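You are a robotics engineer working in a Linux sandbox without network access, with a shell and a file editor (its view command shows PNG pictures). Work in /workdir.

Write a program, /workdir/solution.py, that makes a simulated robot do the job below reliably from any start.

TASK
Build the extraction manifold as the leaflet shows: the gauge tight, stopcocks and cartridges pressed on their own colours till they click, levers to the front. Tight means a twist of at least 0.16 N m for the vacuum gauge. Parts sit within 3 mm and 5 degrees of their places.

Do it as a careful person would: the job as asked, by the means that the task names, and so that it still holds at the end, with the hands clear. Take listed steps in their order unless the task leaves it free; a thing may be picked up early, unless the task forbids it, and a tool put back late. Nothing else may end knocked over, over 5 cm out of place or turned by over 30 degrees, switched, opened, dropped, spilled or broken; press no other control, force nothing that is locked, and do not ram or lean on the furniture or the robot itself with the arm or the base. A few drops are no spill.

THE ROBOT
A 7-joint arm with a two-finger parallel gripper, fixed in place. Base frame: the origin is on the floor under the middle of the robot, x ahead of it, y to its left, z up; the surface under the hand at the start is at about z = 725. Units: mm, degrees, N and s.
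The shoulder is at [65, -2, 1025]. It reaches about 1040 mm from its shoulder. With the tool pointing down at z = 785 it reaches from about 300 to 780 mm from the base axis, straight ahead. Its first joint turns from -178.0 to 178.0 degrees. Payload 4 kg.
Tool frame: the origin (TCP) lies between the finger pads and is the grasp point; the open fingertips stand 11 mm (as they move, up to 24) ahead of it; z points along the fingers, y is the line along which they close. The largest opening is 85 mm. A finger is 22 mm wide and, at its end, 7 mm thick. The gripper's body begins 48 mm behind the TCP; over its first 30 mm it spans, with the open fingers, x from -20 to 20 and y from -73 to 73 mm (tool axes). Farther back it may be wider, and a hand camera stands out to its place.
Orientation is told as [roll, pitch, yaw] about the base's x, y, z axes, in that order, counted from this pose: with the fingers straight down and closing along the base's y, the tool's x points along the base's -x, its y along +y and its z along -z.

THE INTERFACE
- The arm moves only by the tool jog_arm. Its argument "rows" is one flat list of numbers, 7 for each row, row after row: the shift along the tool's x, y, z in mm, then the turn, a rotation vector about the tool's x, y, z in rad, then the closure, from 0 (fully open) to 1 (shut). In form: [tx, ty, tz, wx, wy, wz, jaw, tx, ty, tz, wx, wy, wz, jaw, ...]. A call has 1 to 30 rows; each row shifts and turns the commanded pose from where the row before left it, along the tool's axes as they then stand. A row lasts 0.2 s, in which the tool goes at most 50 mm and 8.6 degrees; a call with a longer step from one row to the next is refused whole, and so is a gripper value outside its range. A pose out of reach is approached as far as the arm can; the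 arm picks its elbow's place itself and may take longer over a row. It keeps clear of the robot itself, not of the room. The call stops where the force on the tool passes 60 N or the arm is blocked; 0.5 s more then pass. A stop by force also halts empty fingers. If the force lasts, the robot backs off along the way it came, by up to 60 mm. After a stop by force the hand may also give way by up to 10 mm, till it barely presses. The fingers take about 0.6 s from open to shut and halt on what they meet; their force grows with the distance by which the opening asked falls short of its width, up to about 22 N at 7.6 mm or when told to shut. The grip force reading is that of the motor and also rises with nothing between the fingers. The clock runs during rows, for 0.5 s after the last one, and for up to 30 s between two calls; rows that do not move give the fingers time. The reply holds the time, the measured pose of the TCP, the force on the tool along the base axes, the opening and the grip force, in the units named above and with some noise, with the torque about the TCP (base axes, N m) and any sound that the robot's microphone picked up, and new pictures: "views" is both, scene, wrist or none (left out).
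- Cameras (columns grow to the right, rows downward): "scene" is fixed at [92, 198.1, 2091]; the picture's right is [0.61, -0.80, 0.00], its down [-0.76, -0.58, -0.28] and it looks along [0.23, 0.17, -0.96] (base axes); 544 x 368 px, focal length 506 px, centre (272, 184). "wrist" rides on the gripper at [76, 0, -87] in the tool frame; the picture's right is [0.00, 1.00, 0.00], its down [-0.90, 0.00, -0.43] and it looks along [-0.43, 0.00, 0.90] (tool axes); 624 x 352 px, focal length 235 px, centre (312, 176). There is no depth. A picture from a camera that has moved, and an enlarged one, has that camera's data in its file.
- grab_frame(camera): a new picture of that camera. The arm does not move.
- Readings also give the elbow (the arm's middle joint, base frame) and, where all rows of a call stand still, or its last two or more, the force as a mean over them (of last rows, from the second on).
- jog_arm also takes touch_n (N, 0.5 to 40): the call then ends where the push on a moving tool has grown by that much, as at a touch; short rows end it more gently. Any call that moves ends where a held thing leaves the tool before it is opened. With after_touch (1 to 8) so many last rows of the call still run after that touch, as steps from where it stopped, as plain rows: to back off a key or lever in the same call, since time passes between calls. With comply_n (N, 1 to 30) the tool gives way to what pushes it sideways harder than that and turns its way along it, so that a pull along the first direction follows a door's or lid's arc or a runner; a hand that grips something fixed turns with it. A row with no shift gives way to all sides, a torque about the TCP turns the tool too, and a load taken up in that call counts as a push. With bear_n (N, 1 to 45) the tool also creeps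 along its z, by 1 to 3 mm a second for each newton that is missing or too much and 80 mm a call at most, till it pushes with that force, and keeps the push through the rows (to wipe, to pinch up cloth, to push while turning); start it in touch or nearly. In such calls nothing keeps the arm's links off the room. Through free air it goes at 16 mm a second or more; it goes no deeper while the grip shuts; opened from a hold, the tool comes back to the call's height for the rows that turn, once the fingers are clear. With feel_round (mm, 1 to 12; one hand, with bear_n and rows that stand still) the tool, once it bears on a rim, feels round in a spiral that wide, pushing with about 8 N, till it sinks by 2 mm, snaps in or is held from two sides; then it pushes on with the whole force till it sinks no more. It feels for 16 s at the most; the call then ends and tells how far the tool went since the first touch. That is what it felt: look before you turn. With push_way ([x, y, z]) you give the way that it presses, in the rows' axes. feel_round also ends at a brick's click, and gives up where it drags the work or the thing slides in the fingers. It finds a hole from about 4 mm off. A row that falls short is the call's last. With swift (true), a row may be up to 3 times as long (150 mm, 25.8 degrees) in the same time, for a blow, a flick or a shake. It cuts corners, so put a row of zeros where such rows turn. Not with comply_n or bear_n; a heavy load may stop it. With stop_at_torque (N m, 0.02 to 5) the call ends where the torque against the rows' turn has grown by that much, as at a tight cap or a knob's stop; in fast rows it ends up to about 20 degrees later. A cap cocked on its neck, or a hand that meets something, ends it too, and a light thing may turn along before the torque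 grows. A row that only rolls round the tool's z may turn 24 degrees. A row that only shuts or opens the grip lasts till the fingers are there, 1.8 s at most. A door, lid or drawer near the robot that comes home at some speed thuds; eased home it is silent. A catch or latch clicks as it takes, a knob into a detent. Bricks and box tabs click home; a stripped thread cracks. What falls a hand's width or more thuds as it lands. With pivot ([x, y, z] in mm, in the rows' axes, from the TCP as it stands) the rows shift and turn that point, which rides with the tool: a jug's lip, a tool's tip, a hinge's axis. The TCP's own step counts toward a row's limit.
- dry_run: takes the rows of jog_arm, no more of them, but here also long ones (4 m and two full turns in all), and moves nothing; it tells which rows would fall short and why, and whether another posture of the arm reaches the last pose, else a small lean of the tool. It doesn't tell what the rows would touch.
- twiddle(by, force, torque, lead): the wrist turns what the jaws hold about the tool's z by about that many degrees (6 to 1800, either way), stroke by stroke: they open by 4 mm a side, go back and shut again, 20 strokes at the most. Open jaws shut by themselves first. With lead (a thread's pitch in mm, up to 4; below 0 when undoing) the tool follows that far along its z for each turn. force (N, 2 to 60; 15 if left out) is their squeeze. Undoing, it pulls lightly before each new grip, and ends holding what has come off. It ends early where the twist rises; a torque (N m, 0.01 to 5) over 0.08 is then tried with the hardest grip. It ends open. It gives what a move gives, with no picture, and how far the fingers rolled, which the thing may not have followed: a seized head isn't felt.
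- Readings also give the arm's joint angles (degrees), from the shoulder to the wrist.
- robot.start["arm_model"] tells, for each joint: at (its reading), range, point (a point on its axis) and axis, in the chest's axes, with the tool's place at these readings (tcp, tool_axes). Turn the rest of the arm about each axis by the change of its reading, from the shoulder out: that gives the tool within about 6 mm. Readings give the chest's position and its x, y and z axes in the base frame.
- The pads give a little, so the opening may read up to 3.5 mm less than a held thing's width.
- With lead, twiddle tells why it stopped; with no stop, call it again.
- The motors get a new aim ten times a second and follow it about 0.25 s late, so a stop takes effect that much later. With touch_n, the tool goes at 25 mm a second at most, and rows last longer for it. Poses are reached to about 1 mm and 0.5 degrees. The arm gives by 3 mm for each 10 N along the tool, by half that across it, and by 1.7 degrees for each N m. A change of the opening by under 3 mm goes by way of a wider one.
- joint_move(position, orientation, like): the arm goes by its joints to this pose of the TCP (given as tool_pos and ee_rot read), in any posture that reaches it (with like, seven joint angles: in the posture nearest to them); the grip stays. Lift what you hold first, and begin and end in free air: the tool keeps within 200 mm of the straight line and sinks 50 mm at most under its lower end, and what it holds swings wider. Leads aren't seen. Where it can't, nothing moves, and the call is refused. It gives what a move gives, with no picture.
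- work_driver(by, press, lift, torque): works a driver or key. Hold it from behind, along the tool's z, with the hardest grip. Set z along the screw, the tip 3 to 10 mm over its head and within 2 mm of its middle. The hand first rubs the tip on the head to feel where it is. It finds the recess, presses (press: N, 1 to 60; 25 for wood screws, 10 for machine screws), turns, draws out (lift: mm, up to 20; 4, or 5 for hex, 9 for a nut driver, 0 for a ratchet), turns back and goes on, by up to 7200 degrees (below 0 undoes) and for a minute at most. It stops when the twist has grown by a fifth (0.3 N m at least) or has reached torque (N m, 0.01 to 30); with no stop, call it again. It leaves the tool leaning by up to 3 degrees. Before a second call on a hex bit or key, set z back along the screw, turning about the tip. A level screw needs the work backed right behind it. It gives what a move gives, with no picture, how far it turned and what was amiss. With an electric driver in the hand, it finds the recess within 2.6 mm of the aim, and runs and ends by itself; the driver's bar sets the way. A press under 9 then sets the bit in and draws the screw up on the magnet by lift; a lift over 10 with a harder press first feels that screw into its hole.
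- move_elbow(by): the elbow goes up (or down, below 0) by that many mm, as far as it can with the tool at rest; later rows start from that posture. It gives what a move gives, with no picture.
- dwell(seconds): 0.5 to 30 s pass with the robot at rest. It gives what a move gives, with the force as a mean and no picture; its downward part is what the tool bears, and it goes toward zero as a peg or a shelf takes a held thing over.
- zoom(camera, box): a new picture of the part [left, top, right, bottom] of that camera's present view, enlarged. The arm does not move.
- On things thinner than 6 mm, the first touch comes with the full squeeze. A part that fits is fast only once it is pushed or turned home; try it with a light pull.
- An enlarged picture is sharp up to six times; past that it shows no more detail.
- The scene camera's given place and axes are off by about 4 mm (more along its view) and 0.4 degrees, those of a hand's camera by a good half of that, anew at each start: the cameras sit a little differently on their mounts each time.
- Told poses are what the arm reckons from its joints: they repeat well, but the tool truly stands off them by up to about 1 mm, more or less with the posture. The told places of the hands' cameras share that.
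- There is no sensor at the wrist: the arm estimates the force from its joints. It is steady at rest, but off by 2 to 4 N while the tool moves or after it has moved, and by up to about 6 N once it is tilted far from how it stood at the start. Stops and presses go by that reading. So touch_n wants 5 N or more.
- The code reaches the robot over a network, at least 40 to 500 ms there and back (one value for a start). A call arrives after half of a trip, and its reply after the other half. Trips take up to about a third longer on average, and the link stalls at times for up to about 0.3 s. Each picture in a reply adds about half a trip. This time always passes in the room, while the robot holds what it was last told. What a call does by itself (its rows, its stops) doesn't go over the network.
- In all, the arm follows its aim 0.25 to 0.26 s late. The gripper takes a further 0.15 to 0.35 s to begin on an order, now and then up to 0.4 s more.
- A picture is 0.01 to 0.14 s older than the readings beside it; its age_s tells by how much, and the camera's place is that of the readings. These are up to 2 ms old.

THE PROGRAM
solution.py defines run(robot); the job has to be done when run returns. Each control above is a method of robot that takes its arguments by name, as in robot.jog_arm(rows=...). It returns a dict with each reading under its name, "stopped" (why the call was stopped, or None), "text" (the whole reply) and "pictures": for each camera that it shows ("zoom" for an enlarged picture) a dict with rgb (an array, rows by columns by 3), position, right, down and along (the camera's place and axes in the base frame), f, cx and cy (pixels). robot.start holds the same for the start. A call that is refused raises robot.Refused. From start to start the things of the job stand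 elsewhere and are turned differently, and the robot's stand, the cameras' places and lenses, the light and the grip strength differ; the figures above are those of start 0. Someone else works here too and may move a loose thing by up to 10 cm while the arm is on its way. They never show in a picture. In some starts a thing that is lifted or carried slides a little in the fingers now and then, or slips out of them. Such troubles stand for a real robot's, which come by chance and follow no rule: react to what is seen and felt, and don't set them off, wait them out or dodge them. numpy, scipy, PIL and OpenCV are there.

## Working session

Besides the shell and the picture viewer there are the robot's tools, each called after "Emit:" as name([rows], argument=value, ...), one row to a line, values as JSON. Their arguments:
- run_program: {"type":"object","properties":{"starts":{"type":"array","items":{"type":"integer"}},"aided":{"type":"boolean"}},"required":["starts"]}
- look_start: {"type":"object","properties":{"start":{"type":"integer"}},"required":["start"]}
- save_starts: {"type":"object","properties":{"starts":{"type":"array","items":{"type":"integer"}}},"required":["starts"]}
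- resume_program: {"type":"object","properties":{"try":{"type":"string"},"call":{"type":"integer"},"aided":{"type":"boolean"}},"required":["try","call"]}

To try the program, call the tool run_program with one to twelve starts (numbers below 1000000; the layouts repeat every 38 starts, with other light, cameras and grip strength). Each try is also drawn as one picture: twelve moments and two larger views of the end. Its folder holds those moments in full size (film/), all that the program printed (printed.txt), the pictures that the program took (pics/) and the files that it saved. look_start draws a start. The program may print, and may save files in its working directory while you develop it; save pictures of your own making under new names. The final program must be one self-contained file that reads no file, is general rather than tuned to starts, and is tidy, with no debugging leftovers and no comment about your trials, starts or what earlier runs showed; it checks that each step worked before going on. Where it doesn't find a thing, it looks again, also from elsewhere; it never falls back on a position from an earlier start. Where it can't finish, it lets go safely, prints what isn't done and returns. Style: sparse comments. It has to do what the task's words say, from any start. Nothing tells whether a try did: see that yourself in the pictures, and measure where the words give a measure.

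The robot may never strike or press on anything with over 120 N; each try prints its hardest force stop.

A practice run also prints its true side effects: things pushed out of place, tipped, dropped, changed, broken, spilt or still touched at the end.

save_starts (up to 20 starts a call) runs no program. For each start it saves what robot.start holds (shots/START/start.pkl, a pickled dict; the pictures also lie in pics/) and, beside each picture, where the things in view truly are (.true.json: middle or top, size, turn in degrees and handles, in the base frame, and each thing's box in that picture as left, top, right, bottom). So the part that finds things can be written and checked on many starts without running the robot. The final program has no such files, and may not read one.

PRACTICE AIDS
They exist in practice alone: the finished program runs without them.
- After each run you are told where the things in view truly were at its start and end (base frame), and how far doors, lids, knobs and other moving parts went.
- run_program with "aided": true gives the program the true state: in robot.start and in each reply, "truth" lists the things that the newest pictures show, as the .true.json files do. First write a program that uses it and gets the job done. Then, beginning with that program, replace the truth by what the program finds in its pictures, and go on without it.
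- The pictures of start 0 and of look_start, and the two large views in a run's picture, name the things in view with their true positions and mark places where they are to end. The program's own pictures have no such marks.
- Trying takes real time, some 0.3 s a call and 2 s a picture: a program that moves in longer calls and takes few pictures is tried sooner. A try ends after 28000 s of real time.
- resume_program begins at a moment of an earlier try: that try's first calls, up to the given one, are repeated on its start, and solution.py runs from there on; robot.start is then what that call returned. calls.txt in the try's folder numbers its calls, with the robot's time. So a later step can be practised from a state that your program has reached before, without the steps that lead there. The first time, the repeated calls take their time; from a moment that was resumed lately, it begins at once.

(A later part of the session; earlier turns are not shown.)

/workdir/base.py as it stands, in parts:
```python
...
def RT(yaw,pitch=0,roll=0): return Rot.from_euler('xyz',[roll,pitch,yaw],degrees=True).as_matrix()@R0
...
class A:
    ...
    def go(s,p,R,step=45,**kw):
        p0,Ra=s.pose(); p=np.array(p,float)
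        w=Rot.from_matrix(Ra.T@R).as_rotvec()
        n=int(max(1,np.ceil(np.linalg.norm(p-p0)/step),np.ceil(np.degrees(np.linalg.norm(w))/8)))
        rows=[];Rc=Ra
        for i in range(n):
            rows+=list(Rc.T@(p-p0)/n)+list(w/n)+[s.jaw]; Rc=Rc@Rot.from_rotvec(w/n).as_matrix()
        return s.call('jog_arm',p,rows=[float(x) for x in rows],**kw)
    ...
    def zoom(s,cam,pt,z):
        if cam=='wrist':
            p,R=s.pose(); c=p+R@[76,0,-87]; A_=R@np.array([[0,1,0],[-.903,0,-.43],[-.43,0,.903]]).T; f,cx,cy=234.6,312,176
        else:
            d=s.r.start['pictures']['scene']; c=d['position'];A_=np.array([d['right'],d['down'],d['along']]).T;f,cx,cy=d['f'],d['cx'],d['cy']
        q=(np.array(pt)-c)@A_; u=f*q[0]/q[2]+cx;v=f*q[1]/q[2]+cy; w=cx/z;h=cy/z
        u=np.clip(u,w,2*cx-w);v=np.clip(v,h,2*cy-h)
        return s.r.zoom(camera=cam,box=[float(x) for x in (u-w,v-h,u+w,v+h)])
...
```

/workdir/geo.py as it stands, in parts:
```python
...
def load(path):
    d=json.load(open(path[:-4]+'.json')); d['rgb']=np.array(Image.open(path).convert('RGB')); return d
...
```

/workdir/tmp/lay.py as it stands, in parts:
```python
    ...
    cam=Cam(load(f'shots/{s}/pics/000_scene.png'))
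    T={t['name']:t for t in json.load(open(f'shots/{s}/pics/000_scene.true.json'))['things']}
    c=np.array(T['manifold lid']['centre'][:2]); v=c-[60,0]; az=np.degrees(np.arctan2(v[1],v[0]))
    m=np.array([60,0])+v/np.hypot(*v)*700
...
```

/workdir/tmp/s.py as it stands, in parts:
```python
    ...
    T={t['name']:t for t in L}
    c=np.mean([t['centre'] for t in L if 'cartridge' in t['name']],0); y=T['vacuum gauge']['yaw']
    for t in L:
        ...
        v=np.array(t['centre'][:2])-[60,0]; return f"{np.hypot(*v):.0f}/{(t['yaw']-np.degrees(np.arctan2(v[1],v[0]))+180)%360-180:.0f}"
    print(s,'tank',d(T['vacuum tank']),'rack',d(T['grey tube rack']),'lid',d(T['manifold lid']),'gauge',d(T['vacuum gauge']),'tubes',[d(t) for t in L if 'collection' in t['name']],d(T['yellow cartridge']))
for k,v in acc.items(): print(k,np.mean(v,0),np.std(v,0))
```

View /workdir/tmp/a.png

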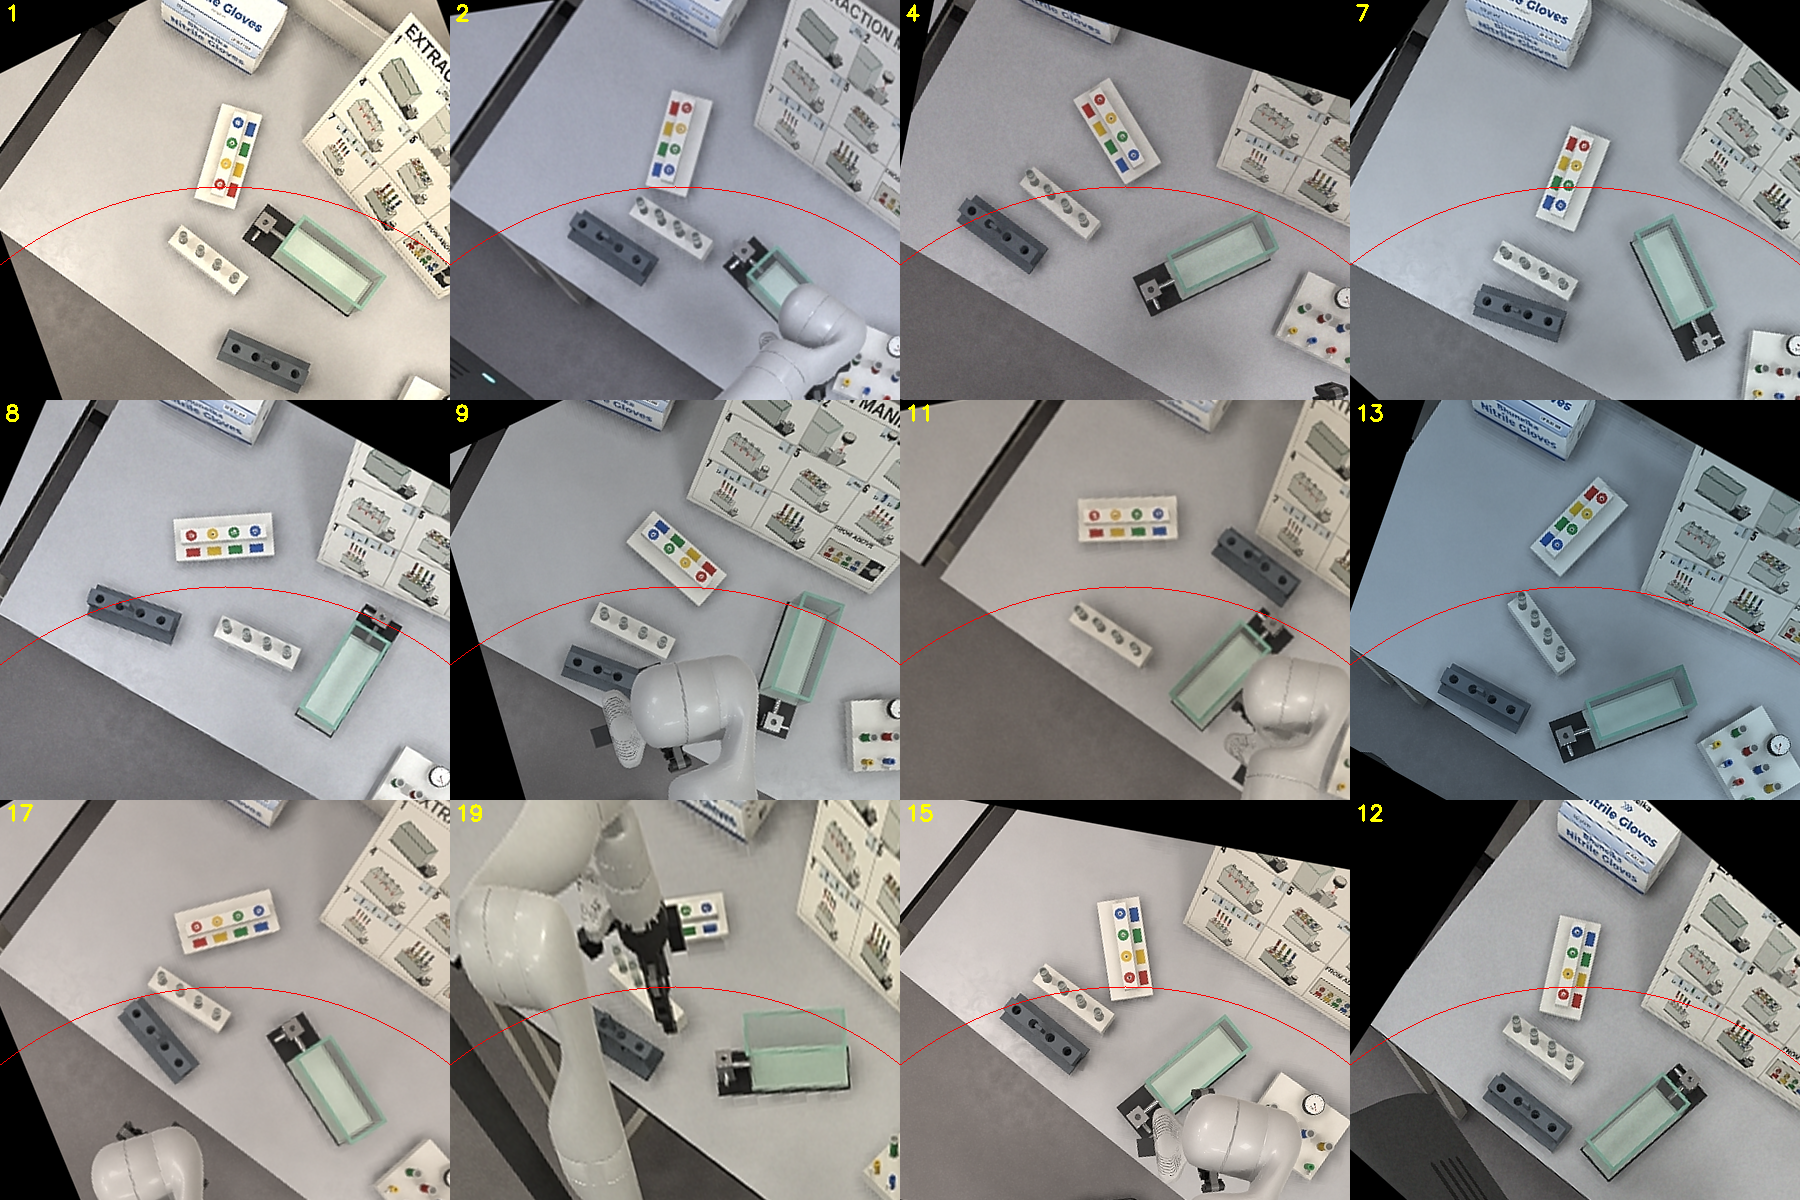

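```bash
cd /workdir; mkdir -p src; cat > src/a_vision.py <<'E'
"""Builds the extraction manifold: gauge, rack, tubes, lid, stopcocks, cartridges.

Lengths are in mm and angles in degrees. A pose is a 4 x 4 matrix; a part's own frame
has its origin in the middle of its underside, with z up.
"""
import itertools

import cv2
import numpy as np
from scipy.optimize import least_squares
from scipy.spatial.transform import Rotation

BENCH = 725.0
ROW = (-63.0, -21.0, 21.0, 63.0)
PORTS = dict(zip(("red", "yellow", "green", "blue"), ROW))


class Trouble(Exception):
    """A step did not work out."""


# ---------------------------------------------------------------- geometry

def pose(x=0.0, y=0.0, z=0.0, yaw=0.0):
    c, s = np.cos(np.radians(yaw)), np.sin(np.radians(yaw))
    return np.array([[c, -s, 0, x], [s, c, 0, y], [0, 0, 1, z], [0, 0, 0, 1]], float)


def nudge(v):
    """The pose, or poses, for a shift and a rotation vector."""
    v = np.array(v, float)
    T = np.zeros(v.shape[:-1] + (4, 4))
    T[..., :3, :3] = Rotation.from_rotvec(v[..., 3:], degrees=True).as_matrix()
    T[..., :3, 3] = v[..., :3]
    T[..., 3, 3] = 1
    return T


def difference(A, B):
    """The nudge that takes A to B, in A's axes."""
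    D = inv(A) @ B
    return np.r_[D[:3, 3], Rotation.from_matrix(D[:3, :3]).as_rotvec(degrees=True)]


def inv(T):
    return np.linalg.inv(T)


def apply(T, points):
    return np.asarray(points, float) @ T[:3, :3].T + T[:3, 3]


def raised(T, by):
    return pose(z=by) @ T


def bearing(v):
    return np.degrees(np.arctan2(v[1], v[0]))


def yaw_of(T):
    return bearing(T[:2, 0])


def tilt_of(T):
    return np.degrees(np.arccos(np.clip(T[2, 2], -1, 1)))


def wrap(angle):
    return (angle + 180) % 360 - 180


def unit(v):
    return v / (np.linalg.norm(v, axis=-1, keepdims=True) + 1e-12)


def behind(eye, points, low, high):
    """Which points a box hides from the eye."""
    way = points - eye + 1e-9
    a, b = (np.array(low) - eye) / way, (np.array(high) - eye) / way
    enter, leave = np.minimum(a, b).max(-1), np.maximum(a, b).min(-1)
    return (enter < leave) & (leave > 0) & (enter < 0.99)


# ---------------------------------------------------------------- outlines
# An outline has a row for each edge point: its place, its direction, and the mix of
# red, green and blue that is higher on its left side. It depends on where the eye is.

LIGHT = np.full(3, 1 / 3)
DARK = -LIGHT
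CREAM = np.array([0.9, 0.4, -0.5])
TEAL = np.array([-1.6, 1.3, 0.3])
EITHER = np.zeros(3)
HUES = {"red": np.array([1, -0.8, -0.2]), "yellow": np.array([0.4, 0.6, -1]),
        "green": np.array([-0.8, 1, -0.2]), "blue": np.array([-0.6, -0.4, 1])}
ABOVE = np.array([0.0, 1.0, 1e4])


def line(a, b, mix, n):
    a, b = np.array(a, float), np.array(b, float)
    t = (np.arange(n)[:, None] + 0.5) / n
    return np.hstack([a + t * (b - a), np.tile(np.r_[unit(b - a), mix], (n, 1))])


def rectangle(x, y, z, a, b, mix, gap=6.0):
    corners = np.array([(x - a, y - b, z), (x + a, y - b, z), (x + a, y + b, z), (x - a, y + b, z)])
    return np.vstack([line(p, q, mix, max(3, int(np.linalg.norm(q - p) / gap)))
                      for p, q in zip(corners, np.roll(corners, -1, 0))])


def arc(x, y, z, r, mix, n=16, middle=0.0, half=np.pi):
    t = middle + half * ((np.arange(n) + 0.5) * 2 / n - 1)
    return np.c_[x + r * np.cos(t), y + r * np.sin(t), z + 0 * t,
                 -np.sin(t), np.cos(t), 0 * t, np.tile(mix, (n, 1))]


def barrel(eye, r, low, high, mix, band=False, n=12):
    """The contour of a cylinder, or of a band round one."""
    near = np.arctan2(eye[1], eye[0])
    half = np.arccos(min(0.99, r / (np.hypot(*eye[:2]) + 1e-6)))
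    left, right = (r * np.array([np.cos(a), np.sin(a)]) for a in (near + half, near - half))
    edges = [line([*left, low], [*left, high], mix, n), line([*right, high], [*right, low], mix, n)]
    for z, sign in ((low, 1), (high, -1)):
        if band or sign * (eye[2] - z) > 0:
            edges.append(arc(0, 0, z, r, sign * mix, n, near, half))
        else:
            edges.append(arc(0, 0, z, r, -sign * mix, n, near + np.pi, np.pi - half))
    return np.vstack(edges)


def unhidden(eye, edges, *boxes):
    edges = np.vstack(edges)
    for low, high in boxes:
        edges = edges[~behind(eye, edges[:, :3], low, high)]
    return edges


def tank_outline(eye):
    plate = rectangle(33, 0, 3, 133, 44, DARK)
    return unhidden(eye, [rectangle(0, 0, 93, 96, 40, TEAL), rectangle(0, 0, 93, 90, 34, -TEAL),
                          plate[plate[:, 0] > 100], rectangle(146, 0, 41.6, 15.8, 15.8, LIGHT)],
                    ((126, -20, 3), (166, 20, 41)))


def rack_outline(eye):
    return unhidden(eye, [rectangle(0, 0, 7.5, 89.3, 33.3, DARK), rack_deck_outline(eye)],
                    ((-86, -15, 33), (86, 15, 36.5)), ((-8, -5, 37), (8, 5, 71)))


def rack_deck_outline(eye):
    return unhidden(eye, [rectangle(0, 0, 37, 86, 15, EITHER, 9)] + [arc(x, 0, 36.5, 8.5, DARK) for x in ROW],
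                    ((-8, -5, 37), (8, 5, 71)))


def stand_outline(eye):
    top = unhidden(eye, [rectangle(0, 0, 26, 84, 22, CREAM)], *[((x - 8, -8, 27), (x + 8, 8, 71)) for x in ROW])
    holes = [arc(x, 0, 26, 8.3, -CREAM, 8, np.arctan2(eye[1], eye[0] - x), np.pi if eye is ABOVE else 1.4)
             for x in ROW]
    return np.vstack([top] + holes)


def lid_outline(eye):
    edges = [rectangle(0, 0, 13.7, 97.7, 41.8, CREAM, 12)]
    for colour, x in PORTS.items():
        hue = HUES[colour]
        edges += [arc(x, 0, 28, 10.9, hue, 24), arc(x, 0, 28, 4.3, -hue, 8),
                  rectangle(x, -27.5, 14, 13.9, 8.4, hue)]
    return unhidden(eye, edges, ((-84, -13, 14), (84, 13, 27.5)))


def tray_outline(eye):
    top = unhidden(eye, [rectangle(0, 4, 28, 84, 70, CREAM)], ((-20, 34, 33), (20, 74, 51)))
    holes = [arc(x, 0, 28, 8, -CREAM, 8, np.arctan2(eye[1], eye[0] - x), np.pi if eye is ABOVE else 1.4)
             for x in ROW]
    return np.vstack([top] + holes)


def gauge_outline(eye):
    return np.vstack([arc(0, 0, 32.2, 18.1, LIGHT, 48), arc(0, 0, 33, 1.9, DARK, 8),
                      barrel(eye, 20, 14.5, 31.5, DARK)])


def tube_outline(eye):
    return np.vstack([arc(0, 0, 66, 6.8, DARK, 24), arc(0, 0, 66, 8, EITHER, 24),
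                      barrel(eye, 8, 0, 66, EITHER)[:36], barrel(eye, 8.1, 43, 55, CREAM, True)[24:]])


def lever_outline(eye):
    return rectangle(0, -13.5, 30, 1.6, 2.2, LIGHT, 0.7)


def stopcock_outline(colour):
    def outline(eye):
        return unhidden(eye, [barrel(eye, 6.5, 8, 34, HUES[colour]), arc(0, 0, 34, 4, DARK)],
                        ((-2, -16, 12), (2, -11, 30)), ((-4, -12, 15), (4, -6.6, 23)))
    return outline


def cartridge_outline(colour):
    def outline(eye):
        band = unhidden(eye, [barrel(eye, 7.5, 28, 60, HUES[colour], True, 16)], ((-9, -9, 68), (9, 9, 70)))
        return np.vstack([band, arc(0, 0, 70, 6.3, DARK, 24), arc(0, 0, 70, 9.5, EITHER, 16)])
    return outline


# ---------------------------------------------------------------- pictures

def white_balance(rgb):
    pixels = rgb.reshape(-1, 3).astype(np.float32) + 1
    level = pixels.mean(1)
    usable = (level >= np.median(level)) & (pixels.max(1) < 250)
    if usable.sum() < 100:
        return np.ones(3, np.float32)
    return 1 / np.median(pixels[usable] / level[usable, None], axis=0)


def sample(image, pixels, how=cv2.INTER_LINEAR):
    return cv2.remap(image, pixels.astype(np.float32), None, how, borderMode=cv2.BORDER_REPLICATE)


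def slopes(image, mix, blur, floor):
    """The direction in which a mix of colours grows; it fades out where the slope is weak."""
    level = cv2.GaussianBlur(image.mean(2), (0, 0), 3 * blur) + 15
    plane = cv2.GaussianBlur(image @ np.float32(mix if np.any(mix) else LIGHT), (0, 0), blur)
    g = np.dstack([cv2.Sobel(plane, -1, 1, 0), cv2.Sobel(plane, -1, 0, 1)]) * (blur / 8 / level[..., None])
    return g / np.sqrt((g * g).sum(2, keepdims=True) + floor ** 2)


class View:
    """A picture with its camera. `mount` corrects the camera's told place."""

    def __init__(self, picture, gains, mount=np.eye(4), blinds=()):
        self.told = np.eye(4)
        axes = np.array([picture["right"], picture["down"], picture["along"]], float).T
        self.told[:3, :3] = Rotation.from_matrix(axes).as_matrix()
        self.told[:3, 3] = picture["position"]
        self.T = self.told @ mount
        self.f = picture["f"]
        self.centre = np.array([picture["cx"], picture["cy"]]) - 0.5
        self.image = cv2.GaussianBlur(np.float32(picture["rgb"]) * np.float32(gains), (0, 0), 0.7)
        self.size = np.array(self.image.shape[1::-1])
        self.blinds = list(blinds)

    def project(self, points):
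        q = (points - self.T[:3, 3]) @ self.T[:3, :3]
        return self.f * q[..., :2] / np.maximum(q[..., 2:], 1) + self.centre

    def on_plane(self, pixels, z):
        q = (np.asarray(pixels, float) - self.centre) / self.f
        rays = q @ self.T[:3, :2].T + self.T[:3, 2]
        return self.T[:3, 3] + rays * (z - self.T[2, 3]) / np.minimum(rays[..., 2:], -0.05)

    def eye(self, T):
        return apply(inv(T), self.T[:3, 3])

    def scale(self, point):
        """Pixels to the mm."""
        return self.f / max(30.0, (point - self.T[:3, 3]) @ self.T[:3, 2])

    def shows(self, points):
        pixels = self.project(points)
        seen = ((pixels > 3) & (pixels < self.size - 4)).all(-1)
        for T, low, high in self.blinds:
            seen &= ~behind(self.eye(T), apply(inv(T), points), low, high)
        return seen

    def colours(self, points):
        return sample(self.image, self.project(points)[None])[0]

    def plan(self, corner, shape, step, z):
        """The picture as it falls on a level plane, and where it has something to show."""
        y, x = np.mgrid[:shape[0], :shape[1]] * step
        points = np.dstack([x + corner[0], y + corner[1], 0 * x + z])
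        blur = 0.4 * step * self.scale(points[shape[0] // 2, shape[1] // 2])
        return sample(cv2.GaussianBlur(self.image, (0, 0), min(blur, 6)), self.project(points)), self.shows(points)

    def normals(self, points, ways):
        pixels = self.project(points)
        along = unit(self.project(points + 0.1 * ways) - pixels)
        return pixels, along, along[..., ::-1] * [1, -1]

    def edges(self, outline, T, reach):
        """For the outline's points in view, the best edge within `reach` mm."""
        rows = outline(self.eye(T))
        rows = rows[self.shows(apply(T, rows[:, :3]))]
        if len(rows) < 6:
            return np.zeros((0, 3)), np.zeros((0, 2)), np.zeros((0, 2)), 0, 1.0
        points = apply(T, rows[:, :3])
        pixels, along, left = self.normals(points, rows[:, 3:6] @ T[:3, :3].T)
        span = max(2.5, reach * self.scale(points.mean(0)))
        offsets = np.arange(-np.ceil(span) - 1, np.ceil(span) + 1.1, 0.5)
        across = pixels[:, None] + offsets[:, None] * left[:, None]
        profile = np.mean([sample(self.image, across + k * along[:, None], cv2.INTER_CUBIC)
                           for k in (-2, -1, 0, 1, 2)], 0)
        rise = (profile[:, 4:] - profile[:, :-4]) / (profile.mean((1, 2), keepdims=True) + 15)
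        offsets = offsets[2:-2]
        mix = rows[:, None, 6:]
        rise = np.where(mix.any(2), (rise * mix).sum(2), np.abs(rise.mean(2)))
        before, at, after = rise[:, :-2], rise[:, 1:-1], rise[:, 2:]
        peak = (at >= before) & (at > after) & (at > 0.025)
        merit = peak * np.sqrt(np.abs(at)) * np.exp(-0.7 * (offsets[1:-1] / span) ** 2)
        i, j = np.arange(len(rows)), merit.argmax(1)
        found = peak[i, j]
        shift = offsets[j + 1] + 0.25 * (after - before)[i, j] / np.maximum((2 * at - before - after)[i, j], 1e-9)
        return rows[found, :3], (pixels + shift[:, None] * left)[found], left[found], len(rows), span


def search(view, outline, z, low, high, step=3.0, yaws=range(0, 360, 4), count=4):
    """The likeliest upright poses of a thing standing at height z between two corners."""
    rows = outline(ABOVE)
    rows = rows[::1 + len(rows) // 130]
    pad = int(np.linalg.norm(rows[:, :2], axis=1).max() / step) + 2
    w, h = (np.subtract(high, low) / step).astype(int) + 1
    plans, fields = {}, {}
    keys = [(2 * round(row[2] / 2), *row[6:]) for row in rows]
    for key in set(keys):
        if key[0] not in plans:
            plans[key[0]] = view.plan(np.subtract(low, pad * step), (h + 2 * pad, w + 2 * pad), step, z + key[0])
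        image, seen = plans[key[0]]
        fields[key] = cv2.split(slopes(image, key[1:], 0.9, 0.015) * seen[..., None])
    best, best_yaw = np.full((h, w), -1, np.float32), np.zeros((h, w))
    for yaw in yaws:
        turn = pose(yaw=yaw)[:2, :2]
        places = np.round(rows[:, :2] @ turn.T / step).astype(int) + pad
        lefts = np.c_[-rows[:, 4], rows[:, 3]] @ turn.T / len(rows)
        total = np.zeros((h, w), np.float32)
        for key, (x, y), left in zip(keys, places, lefts):
            if any(key[1:]):
                for field, share in zip(fields[key], left):
                    cv2.scaleAdd(field[y:y + h, x:x + w], share, total, total)
        best_yaw[total > best] = yaw
        best = np.maximum(best, total)
    found = []
    for _ in range(count):
        y, x = np.unravel_index(best.argmax(), best.shape)
        found.append((pose(low[0] + x * step, low[1] + y * step, z, best_yaw[y, x]), float(best[y, x])))
        cv2.circle(best, (int(x), int(y)), 2, -1, -1)
    return found


def best_of(view, outline, poses, grain):
    """The pose, of many about `grain` mm apart, whose outline suits the picture best."""
    middle = poses[len(poses) // 2]
    rows = outline(view.eye(middle))
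    blur = max(1.0, 0.6 * grain * view.scale(apply(middle, rows[:, :3].mean(0))))
    score = np.zeros(len(poses))
    turns = poses[:, :3, :3].transpose(0, 2, 1)
    for mix in np.unique(rows[:, 6:], axis=0):
        part = rows[(rows[:, 6:] == mix).all(1)]
        pixels, _, left = view.normals(part[:, :3] @ turns + poses[:, None, :3, 3], part[:, 3:6] @ turns)
        agree = (sample(slopes(view.image, mix, blur, 0.02), pixels) * left).sum(2) ** 3
        agree *= ((pixels > 0) & (pixels < view.size)).all(2)
        score += (agree if mix.any() else 0.6 * np.abs(agree)).sum(1)
    return poses[score.argmax()]


def fit(view, outline, T, slack, reaches=(4, 2.5, 1.5, 0.8), prior=None):
    """Lays an outline on the picture's edges. `slack` is how far each of the pose's six
    numbers may be off the prior. Gives the pose and the share of points that match."""
    prior = T if prior is None else prior
    slack = np.maximum(slack, 1e-3)
    probes = nudge(0.01 * np.eye(6))
    share = 0.0
    for reach in reaches:
        points, pixels, left, shown, span = view.edges(outline, T, reach)
        if len(points) < 6:
            return T, 0.0

        def misses(at):
            return ((view.project(apply(at, points)) - pixels) * left).sum(1)

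        for width in np.array([0.6, 0.4, 0.25, 0.18, 0.18]) * span:
            miss = misses(T)
            J = np.stack([(misses(T @ probe) - miss) / 0.01 for probe in probes], 1)
            weight = 1 / (1 + (miss / width) ** 2) ** 2
            H = J.T @ (weight[:, None] * J) + np.diag(slack ** -2.0)
            T = T @ nudge(-np.linalg.solve(H, J.T @ (weight * miss) + difference(prior, T) / slack ** 2))
        close = max(1.0, 0.25 * view.scale(apply(T, points.mean(0))))
        share = (np.abs(misses(T)) < close).sum() / max(shown, 0.4 * len(outline(view.eye(T))))
    return T, share


def calibrate(views, outline, T):
    """The hand camera's true seat, and the thing's pose, from views of it from several sides."""
    x = np.zeros(10)
    slack = np.array([3, 3, 3, 0.3, 0.3, 0.3, 20, 20, 0.3, 5])

    def place(x):
        for view in views:
            view.T = view.told @ nudge(x[:6])
        return T @ pose(*x[6:])

    seen = [view.edges(outline, fit(view, outline, T, (8, 8, 4, 0.5, 0.5, 2), (6, 4, 2.5, 1.5, 0.8))[0], 0.8)
            for view in views]

    def misses(x):
        at = place(x)
        return np.concatenate([((view.project(apply(at, points)) - pixels) * left).sum(1)
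                               for view, (points, pixels, left, _, _) in zip(views, seen)])

    weight = 1.0
    for width in (3, 1.5, 1, 1):
        x = least_squares(lambda x: np.r_[0.4 * weight * misses(x), x / slack], x).x
        weight = 1 / (1 + (misses(x) / width) ** 2)
    return nudge(x[:6]), place(x), np.median(np.abs(misses(x)))
E
cat > tmp/ts.py <<'E'
import sys,pickle,json,time
exec(open('src/a_vision.py').read())
np.set_printoptions(precision=1,suppress=True,linewidth=200)
def truth(L):
    T={t['name']:t for t in L}; o={}
    P=lambda t:pose(t['centre'][0],t['centre'][1],725,t['yaw'])
    o['tank']=P(T['vacuum tank'])@pose(-33); o['rack']=P(T['grey tube rack']); o['lid']=P(T['manifold lid'])
    for k,n in(('stand','collection'),('tray','cartridge')):
        l=[t for t in L if n in t['name']];c=np.mean([t['centre'] for t in l],0);o[k]=pose(c[0],c[1],725,l[0]['yaw'])
    return o
O=dict(tank=tank_outline,rack=rack_outline,lid=lid_outline,stand=stand_outline,tray=tray_outline)
for s in range(20):
    st=pickle.load(open(f'shots/{s}/start.pkl','rb'));p=st['pictures']['scene']
    tr=truth(json.load(open(f'shots/{s}/pics/000_scene.true.json'))['things'])
    v=View(p,white_balance(p['rgb']))
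    c=v.on_plane([[0,0],[544,0],[0,368],[544,368]],725)[:,:2];lo=np.maximum(c.min(0),[-300,-950]);hi=np.minimum(c.max(0),[1000,950])
    out=f'{s:2d}';t=time.time()
    for k,o in O.items():
        F=search(v,o,725,lo,hi,count=30)
        d=[difference(tr[k],f[0]) for f in F]
        good=[np.hypot(*x[:2])<30 for x in d]
        i=good.index(True) if any(good) else -1; j=good.index(False) if not all(good) else -1
        out+=f' | {k} #{i} {F[i][1]:.2f}/{F[j][1]:.2f} {np.hypot(*d[i][:2]):3.0f} {d[i][5]:4.0f}'
    print(out,round(time.time()-t))
E
python3 tmp/ts.py
```

```text
 0 | tank #0 0.80/0.49   2    0 | rack #0 0.69/0.50   3 -179 | lid #0 0.41/0.24   6   -3 | stand #0 0.76/0.62   3   -2 | tray #0 0.87/0.53   3   -0 3
 1 | tank #0 0.82/0.47   5   -2 | rack #0 0.75/0.53   3 -179 | lid #0 0.80/0.45   5   -0 | stand #0 0.94/0.62   3  180 | tray #0 0.82/0.52   3    1 2
 2 | tank #0 0.53/0.32  13    0 | rack #0 0.73/0.54   8   -1 | lid #0 0.64/0.30  10   -0 | stand #0 0.86/0.60  15  178 | tray #0 0.74/0.53  13    1 2
 3 | tank #0 0.81/0.46   8    1 | rack #0 0.72/0.52   4 -177 | lid #0 0.73/0.38   5    2 | stand #0 0.74/0.54   2 -179 | tray #0 0.71/0.47  10    1 3
 4 | tank #0 0.87/0.54  18    2 | rack #0 0.73/0.54  21   -1 | lid #0 0.76/0.32  20    1 | stand #0 0.91/0.63  19   -2 | tray #0 0.88/0.49  17    1 2
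 5 | tank #0 0.90/0.56   5    1 | rack #0 0.74/0.50   4    1 | lid #0 0.82/0.49   4   -1 | stand #0 0.89/0.63   6  179 | tray #0 0.88/0.48   8    0 2
 6 | tank #0 0.77/0.45   7   -2 | rack #0 0.73/0.57   7  178 | lid #0 0.72/0.41   7   -2 | stand #0 0.95/0.65   6    0 | tray #0 0.79/0.57   6   -1 3
 7 | tank #0 0.77/0.42   8    2 | rack #0 0.75/0.54   8   -0 | lid #0 0.71/0.41  11    1 | stand #0 0.92/0.64   7    2 | tray #0 0.87/0.48   6    1 3
 8 | tank #0 0.73/0.43   2    2 | rack #0 0.74/0.54   3   -2 | lid #0 0.74/0.42   2   -1 | stand #0 0.86/0.62   2   -2 | tray #0 0.84/0.50   3   -1 3
 9 | tank #0 0.74/0.42   3    2 | rack #0 0.54/0.52   5    1 | lid #0 0.69/0.40   1   -2 | stand #0 0.93/0.63   5  179 | tray #0 0.84/0.62   5   -1 2
10 | tank #0 0.86/0.47   8    0 | rack #0 0.74/0.50   9    1 | lid #0 0.74/0.43   8   -2 | stand #0 0.96/0.64   7   -0 | tray #0 0.84/0.49  13   -2 3
11 | tank #0 0.75/0.40   6    1 | rack #0 0.74/0.51   6  180 | lid #0 0.70/0.35   7    1 | stand #0 0.89/0.62   9  180 | tray #0 0.87/0.46  10    1 4
12 | tank #0 0.81/0.56   6    1 | rack #0 0.75/0.52   9   -0 | lid #0 0.79/0.50   9    1 | stand #0 0.76/0.62   7    1 | tray #0 0.71/0.52   7   -1 3
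13 | tank #0 0.95/0.51   6   -1 | rack #0 0.75/0.51   6  180 | lid #0 0.72/0.39   6    2 | stand #0 0.90/0.62   9   -3 | tray #0 0.91/0.51   9   -1 2
14 | tank #0 0.38/0.28   4    0 | rack #-1 0.38/0.45 195 -135 | lid #0 0.58/0.29   7   -0 | stand #0 0.66/0.60   5    1 | tray #0 0.83/0.48   7    2 3
15 | tank #0 0.77/0.40   5   -2 | rack #0 0.74/0.54   7 -179 | lid #0 0.82/0.49   8   -0 | stand #0 0.90/0.63   7  179 | tray #0 0.59/0.54  10  177 2
16 | tank #0 0.92/0.54  12    1 | rack #0 0.74/0.58   9   -0 | lid #0 0.79/0.45  10    1 | stand #0 0.93/0.62  10   -1 | tray #0 0.89/0.49  14   -1 2
17 | tank #0 0.76/0.49   8    2 | rack #0 0.74/0.52   8 -178 | lid #0 0.70/0.38   7   -1 | stand #0 0.91/0.64   6    2 | tray #0 0.87/0.54  11    1 3
18 | tank #0 0.83/0.43   5    0 | rack #0 0.74/0.52   3  178 | lid #0 0.64/0.36   4    2 | stand #0 0.92/0.62   3 -180 | tray #0 0.83/0.61   5    1 3
19 | tank #0 0.59/0.32   9    1 | rack #1 0.56/0.61   6    1 | lid #0 0.33/0.20   9   -4 | stand #23 0.48/0.61   3  175 | tray #0 0.81/0.51   6    0 2
```

```bash
cd /workdir; cat > devv.py <<'E'
from PIL import Image
import json
np.set_printoptions(precision=2,suppress=True,linewidth=200)
def load(path):
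    d=json.load(open(path[:-4]+'.json')); d['rgb']=np.array(Image.open(path).convert('RGB')); return d
def overlay(v,items,k=1.5,text=''):
    im=cv2.resize(np.clip(v.image,0,255).astype(np.uint8),None,fx=k,fy=k,interpolation=cv2.INTER_CUBIC)
    for o,T in items:
        P=apply(T,o(v.eye(T))[:,:3])
        for u,s in zip(v.project(P),v.shows(P)): cv2.circle(im,tuple(np.clip(np.round((u+.5)*k-.5),-9999,9999).astype(int)),1,(255,0,255) if s else (0,255,255),-1)
    cv2.putText(im,text,(4,14),0,.45,(255,255,0),1)
    return im
def sheet(ims,cols,path):
    h=max(i.shape[0] for i in ims);w=max(i.shape[1] for i in ims)
    ims=[np.pad(i,((0,h-i.shape[0]),(0,w-i.shape[1]),(0,0))) for i in ims]
    while len(ims)%cols: ims.append(0*ims[0])
    Image.fromarray(np.vstack([np.hstack(ims[i:i+cols]) for i in range(0,len(ims),cols)])).save(path)
E
cat > tmp/tv.py <<'E'
exec(open('src/a_vision.py').read());exec(open('devv.py').read())
D='runs/004_start5/pics/'
g=white_balance(load(D+'000_wrist.png')['rgb']);print(g)
vs=[View(load(D+n+'_zoom.png'),g) for n in('022','024','027')]
m,T,e=calibrate(vs,tank_outline,pose(368,447,725,-21)@pose(-33));print(difference(np.eye(4),m),difference(np.eye(4),T@pose(33)),e)
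a=np.radians(25.5)
CAM=np.eye(4);CAM[:3,:3]=np.array([[0,1,0],[-np.cos(a),0,-np.sin(a)],[-np.sin(a),0,np.cos(a)]]).T;CAM[:3,3]=[76,0,-87.5]
ims=[]
for n,o,h,z,yaw in(('085',gauge_outline,32,44,0),('092',gauge_outline,32,12,0),('111',stopcock_outline('yellow'),34,45,90),('117',stopcock_outline('yellow'),34,10,90),('135',cartridge_outline('green'),70,41,0),('142',cartridge_outline('green'),70,6,0),('159',tube_outline,66,43,0),('165',tube_outline,66,8,0)):
    v=View(load(D+n+'_zoom.png'),g,m);tool=v.told@inv(CAM)
    P=tool@nudge([0,0,z+h,0,180,0])@pose(yaw=yaw)
    Q=best_of(v,o,P@nudge([(x,y,z,0,0,0) for x in range(-3,4) for y in(-1,0,1) for z in range(-3,4)]),1)
    Q,s=fit(v,o,Q,(3,3,3,.2,.2,0),(1.5,1,.6),P);print(n,difference(P,Q),s,Q[:3,3])
    ims.append(overlay(v,[(o,Q)]+([(lever_outline,Q)] if yaw else []),2.5)[:,480:1080] if 'gauge' not in o.__name__ else overlay(v,[(o,Q)],2.5)[:,480:1080])
for n in('039','043'):
    v=View(load('runs/003_start5/pics/'+n+'_zoom.png'),g,m);o=stopcock_outline('yellow')
    P=pose(662.97,302.19,725,-23.72)@pose(-63,-48,20,-20)
    Q,s=fit(v,o,P,(3,3,.5,.2,.2,0),(2,1.5,1,.6));print(n,difference(P,Q),s)
    ims.append(overlay(v,[(o,Q),(lever_outline,Q)],2.5)[:,480:1080])
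sheet([i[50:800] for i in ims[1:2]+ims[3:]],4,'tmp/a.png')
import pickle
L=[]
for s in range(20):
    st=pickle.load(open(f'shots/{s}/start.pkl','rb'));v=View(st['pictures']['wrist'],g)
    T=np.eye(4);T[:3,:3]=Rotation.from_euler('xyz',st['ee_rot'],degrees=True).as_matrix()@np.diag([-1,1,-1]);T[:3,3]=st['tool_pos'];L.append(difference(T@CAM,v.told))
print(np.mean(L,0),np.std(L,0))
E
python3 tmp/tv.py
```

```text
[1. 1. 1.]
[-0.06 -0.79 -2.45  0.05 -0.11 -0.05] [367.45 446.11 724.98   0.     0.   -20.78] 0.15104712652665783
085 [-0.49  0.91 -1.57 -0.03 -0.03 -0.  ] 0.7403846153846154 [685.21 351.13 743.35]
092 [-0.09 -0.1  -1.65  0.15  0.04 -0.  ] 0.7019230769230769 [686.16 351.56 816.8 ]
111 [ 0.74 -1.12 -2.03 -0.01  0.01  0.  ] 0.921875 [585.46 283.33 743.67]
117 [-0.46  0.48 -0.24 -0.02 -0.03  0.  ] 0.671875 [586.23 283.96 818.06]
135 [-1.46  0.57  0.81  0.02 -0.05  0.  ] 0.7777777777777778 [604.96 328.3  728.61]
142 [ 0.15  0.13  0.02  0.14 -0.11  0.  ] 0.7395833333333334 [606.03 327.93 785.53]
159 [-0.59 -0.44  0.28  0.01 -0.01 -0.  ] 0.6296296296296297 [189.15 613.86 730.8 ]
165 [ 0.56 -0.38 -0.32 -0.27 -0.09 -0.  ] 0.8148148148148148 [190.51 612.93 787.52]
039 [ 1.35 -0.28 -0.41 -0.05  0.    0.  ] 0.9333333333333333
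043 [-0.23 -0.35 -0.08 -0.24  0.03 -0.  ] 0.859375
[-0.11  0.37 -0.2   0.01  0.    0.01] [0.39 0.48 0.29 0.05 0.05 0.06]
```

View /workdir/tmp/a.png

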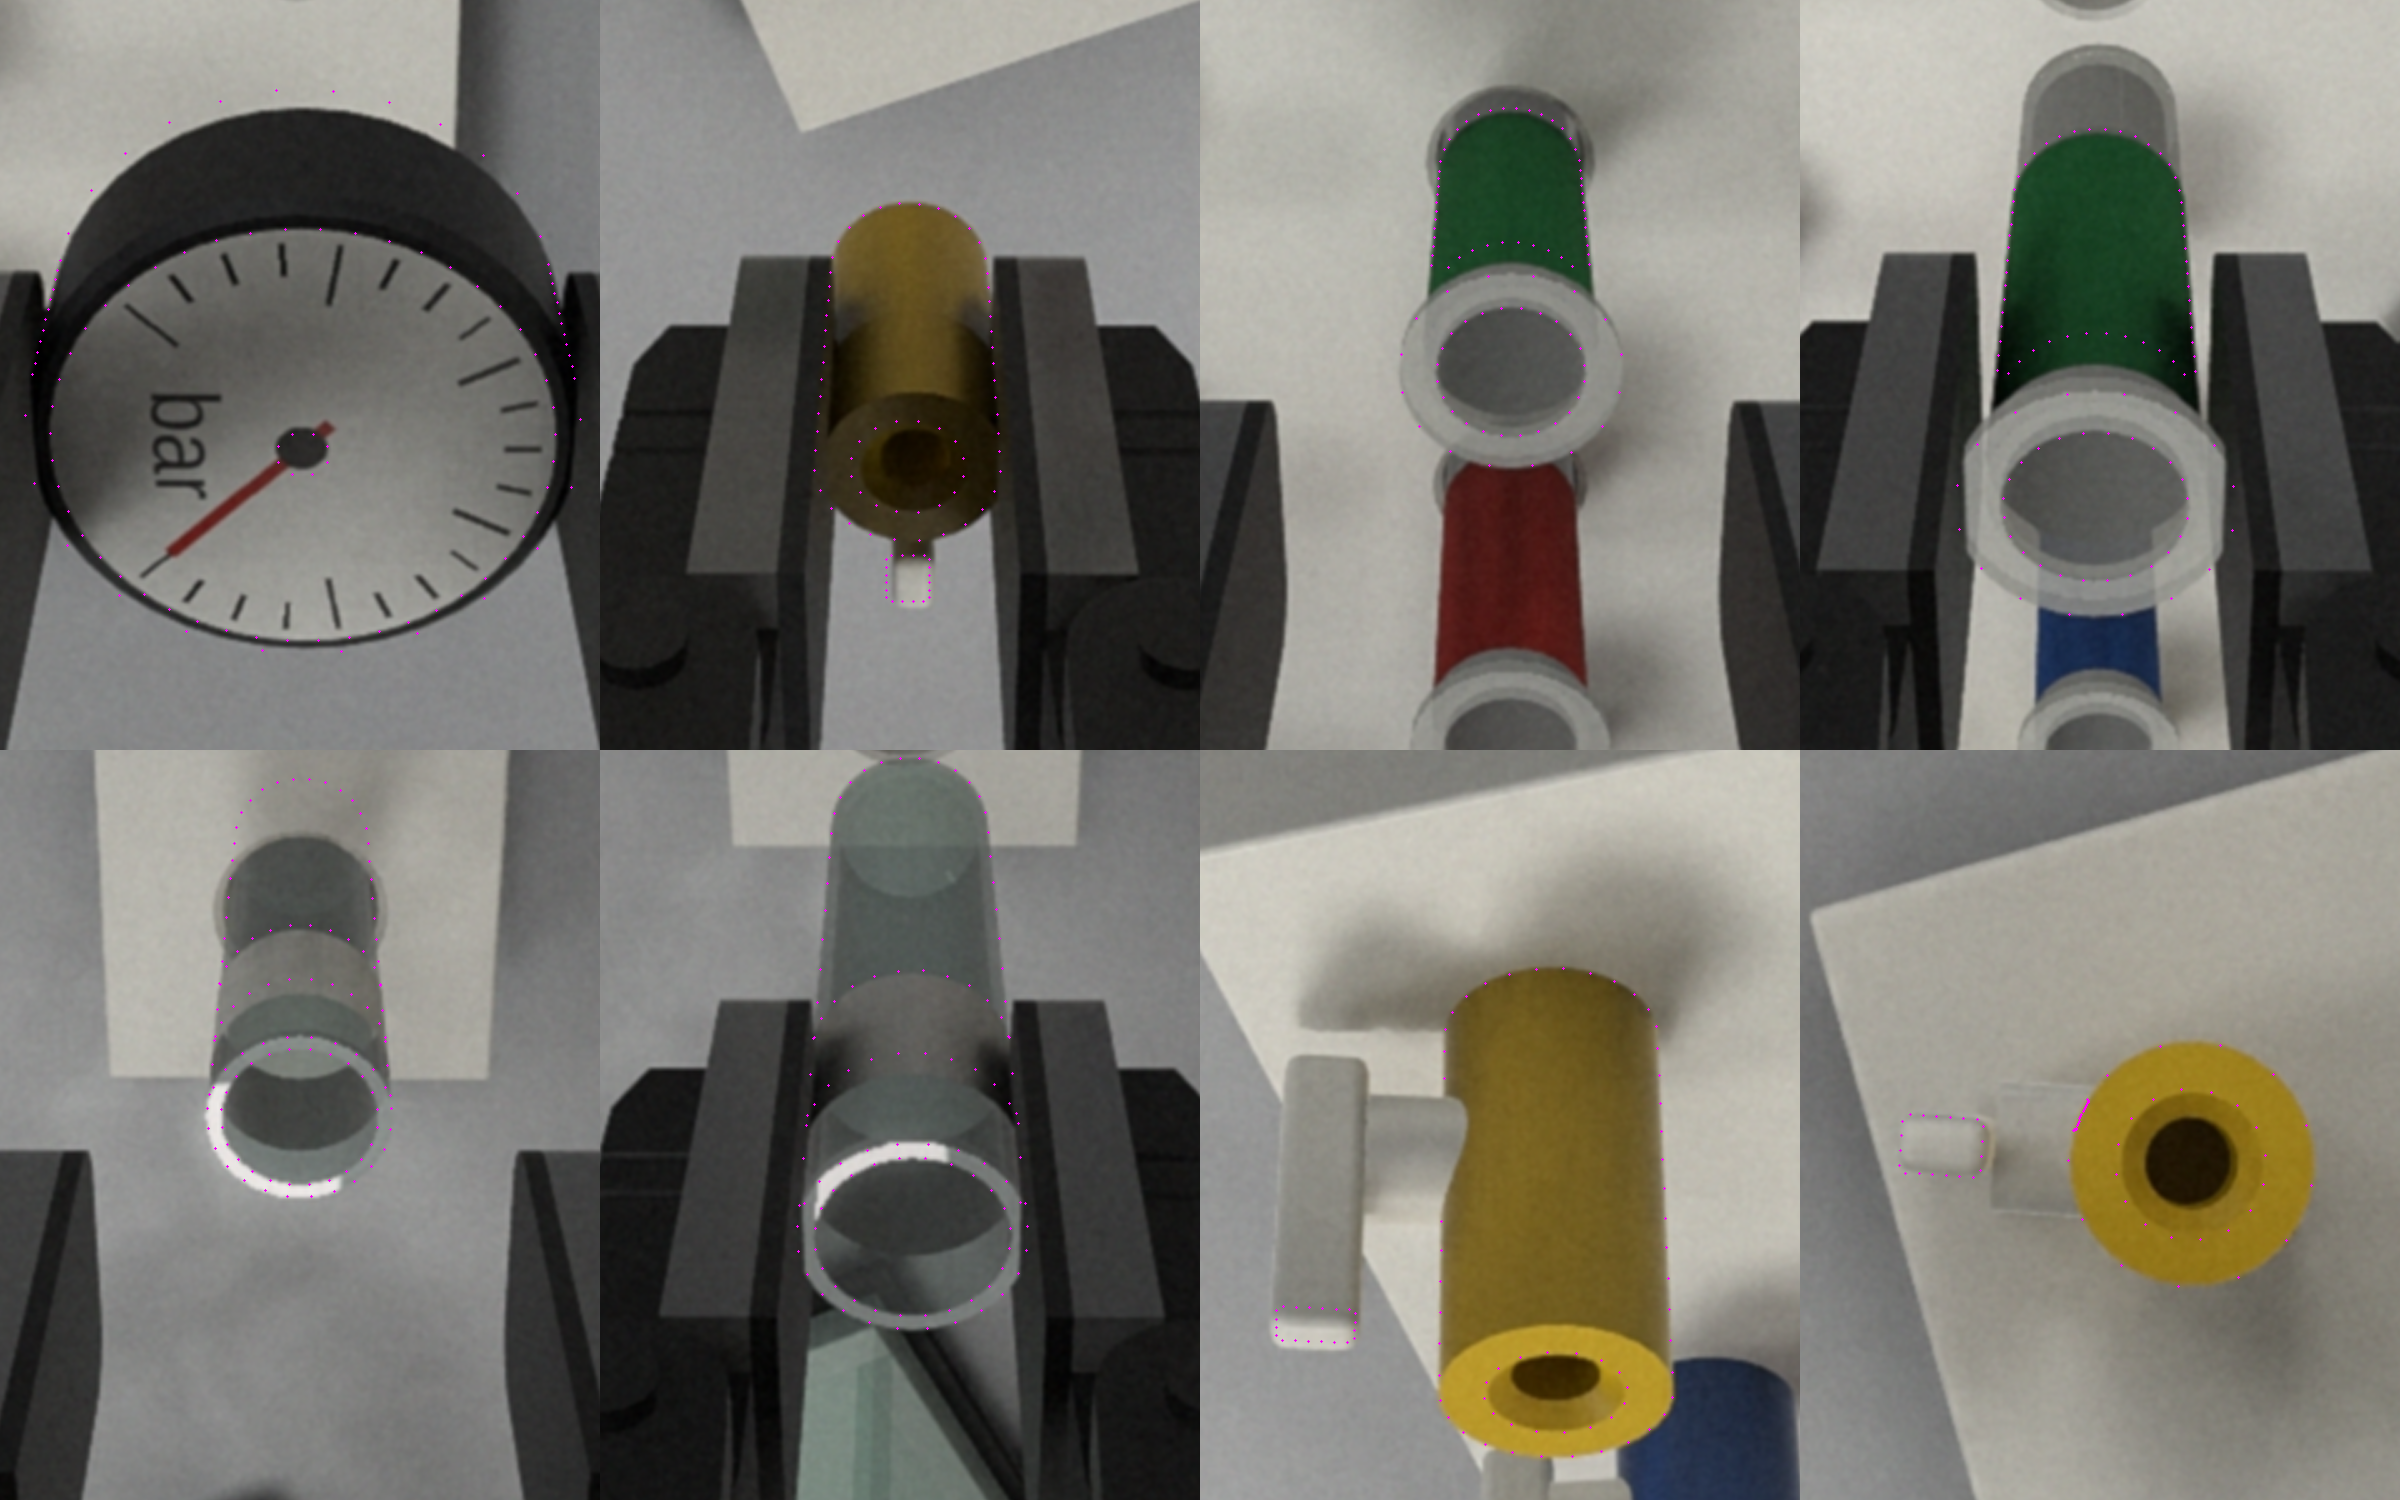

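```bash
cd /workdir; cat > tmp/tc.py <<'E'
exec(open('src/a_vision.py').read());exec(open('devv.py').read())
import re,glob
a=np.radians(25.5)
CAM=np.eye(4);CAM[:3,:3]=np.array([[0,1,0],[-np.cos(a),0,-np.sin(a)],[-np.sin(a),0,np.cos(a)]]).T;CAM[:3,3]=[76,0,-87.5]
Ts=[]
for l in open('runs/004_start5/printed.txt'):
    m=re.search(r'tool_pos: (\[.*?\]) \| ee_rot: (\[.*?\])',l)
    if m:
        T=np.eye(4);T[:3,:3]=Rotation.from_euler('xyz',eval(m[2]),degrees=True).as_matrix()@np.diag([-1,1,-1]);T[:3,3]=eval(m[1]);Ts.append(T)
L=[]
for f in sorted(glob.glob('runs/004_start5/pics/*zoom.png')):
    v=View(load(f),np.ones(3));d=min((difference(T,v.told@inv(CAM)) for T in Ts),key=np.linalg.norm)
    if np.linalg.norm(d)<9: L.append(d)
print(np.array(L)[::2]);print(np.median(L,0))
E
python3 tmp/tc.py
```

```text
[[-0.63 -0.31  0.04 -0.01  0.06 -0.07]
 [ 0.36  0.24 -0.19 -0.01  0.01 -0.05]
 [-0.67 -0.07 -0.45  0.08  0.09 -0.04]
 [-1.13 -0.08  0.31 -0.07  0.01 -0.08]
 [ 0.02 -0.02 -0.16 -0.02  0.01 -0.04]
 [-1.   -1.05 -0.69  0.19  0.06 -0.07]
 [-0.2  -0.36 -0.49  0.02  0.05  0.06]
 [ 0.57  0.8  -0.18 -0.1   0.14 -0.1 ]
 [-0.8  -0.2  -0.49  0.05 -0.02 -0.05]
 [-1.13 -0.32  0.1   0.06  0.07  0.  ]
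 [ 0.07  1.38  0.18  0.   -0.02 -0.02]
 [-0.36 -0.44 -0.16 -0.09  0.06  0.04]
 [-0.15 -0.4  -0.14 -0.02  0.04  0.02]
 [-0.97 -0.08 -0.31  0.07  0.02 -0.09]
 [-0.88 -0.05 -0.    0.02 -0.05  0.02]
 [ 0.05 -0.15 -0.08 -0.02  0.01 -0.05]
 [-0.3  -0.33 -0.22  0.01 -0.01 -0.07]
 [ 0.45  0.44  0.07  0.27 -0.27 -0.26]]
[-0.3  -0.19 -0.16 -0.    0.02 -0.04]
```

```bash
cd /workdir; cat src/a_vision.py base.py > solution.py; cat >> solution.py <<'E'
def run(robot):
    a=A(robot)
    an=np.radians(25.5)
    CAM=np.eye(4);CAM[:3,:3]=np.array([[0,1,0],[-np.cos(an),0,-np.sin(an)],[-np.sin(an),0,np.cos(an)]]).T;CAM[:3,3]=[76,0,-87.5]
    def show(r,k):
        T=np.eye(4);T[:3,:3]=Rotation.from_euler('xyz',r['ee_rot'],degrees=True).as_matrix()@np.diag([-1,1,-1]);T[:3,3]=r['tool_pos']
        C=View(r['pictures'][k],np.ones(3)).told@inv(CAM)
        print('   ',r['clock'],T[:3,3],difference(T,C),C[:3,3]-T[:3,3],r['pictures'][k].get('age_s'))
    show(robot.start,'wrist')
    for p,y in (([330,450,950],-110),([330,450,950],-20),([330,450,950],-170),([550,200,900],-110),([50,650,900],-110)):
        a.go(p,RT(y),views='wrist');show(a.last,'wrist')
        show(robot.grab_frame(camera='wrist'),'wrist')
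        robot.dwell(seconds=1)
        for i in range(2): show(robot.grab_frame(camera='wrist'),'wrist')
    print(robot.zoom(camera='wrist',box=[0,0,100,100]).keys())
    for b in ([0,0,100,100],[10.3,20.7,114.3,79.4],[-20,-20,100,50],[500,300,700,400],[0,0,624,100]):
        try:
            p=robot.zoom(camera='wrist',box=b)['pictures']['zoom'];print(b,p['rgb'].shape,p['f'],p['cx'],p['cy'])
        except robot.Refused as e: print(e)
    print(robot.dry_run(rows=[0,0,-300,0,0,0,0]))
    print(robot.move_elbow(by=300)['text'])
E
```

```text
(no output)
```

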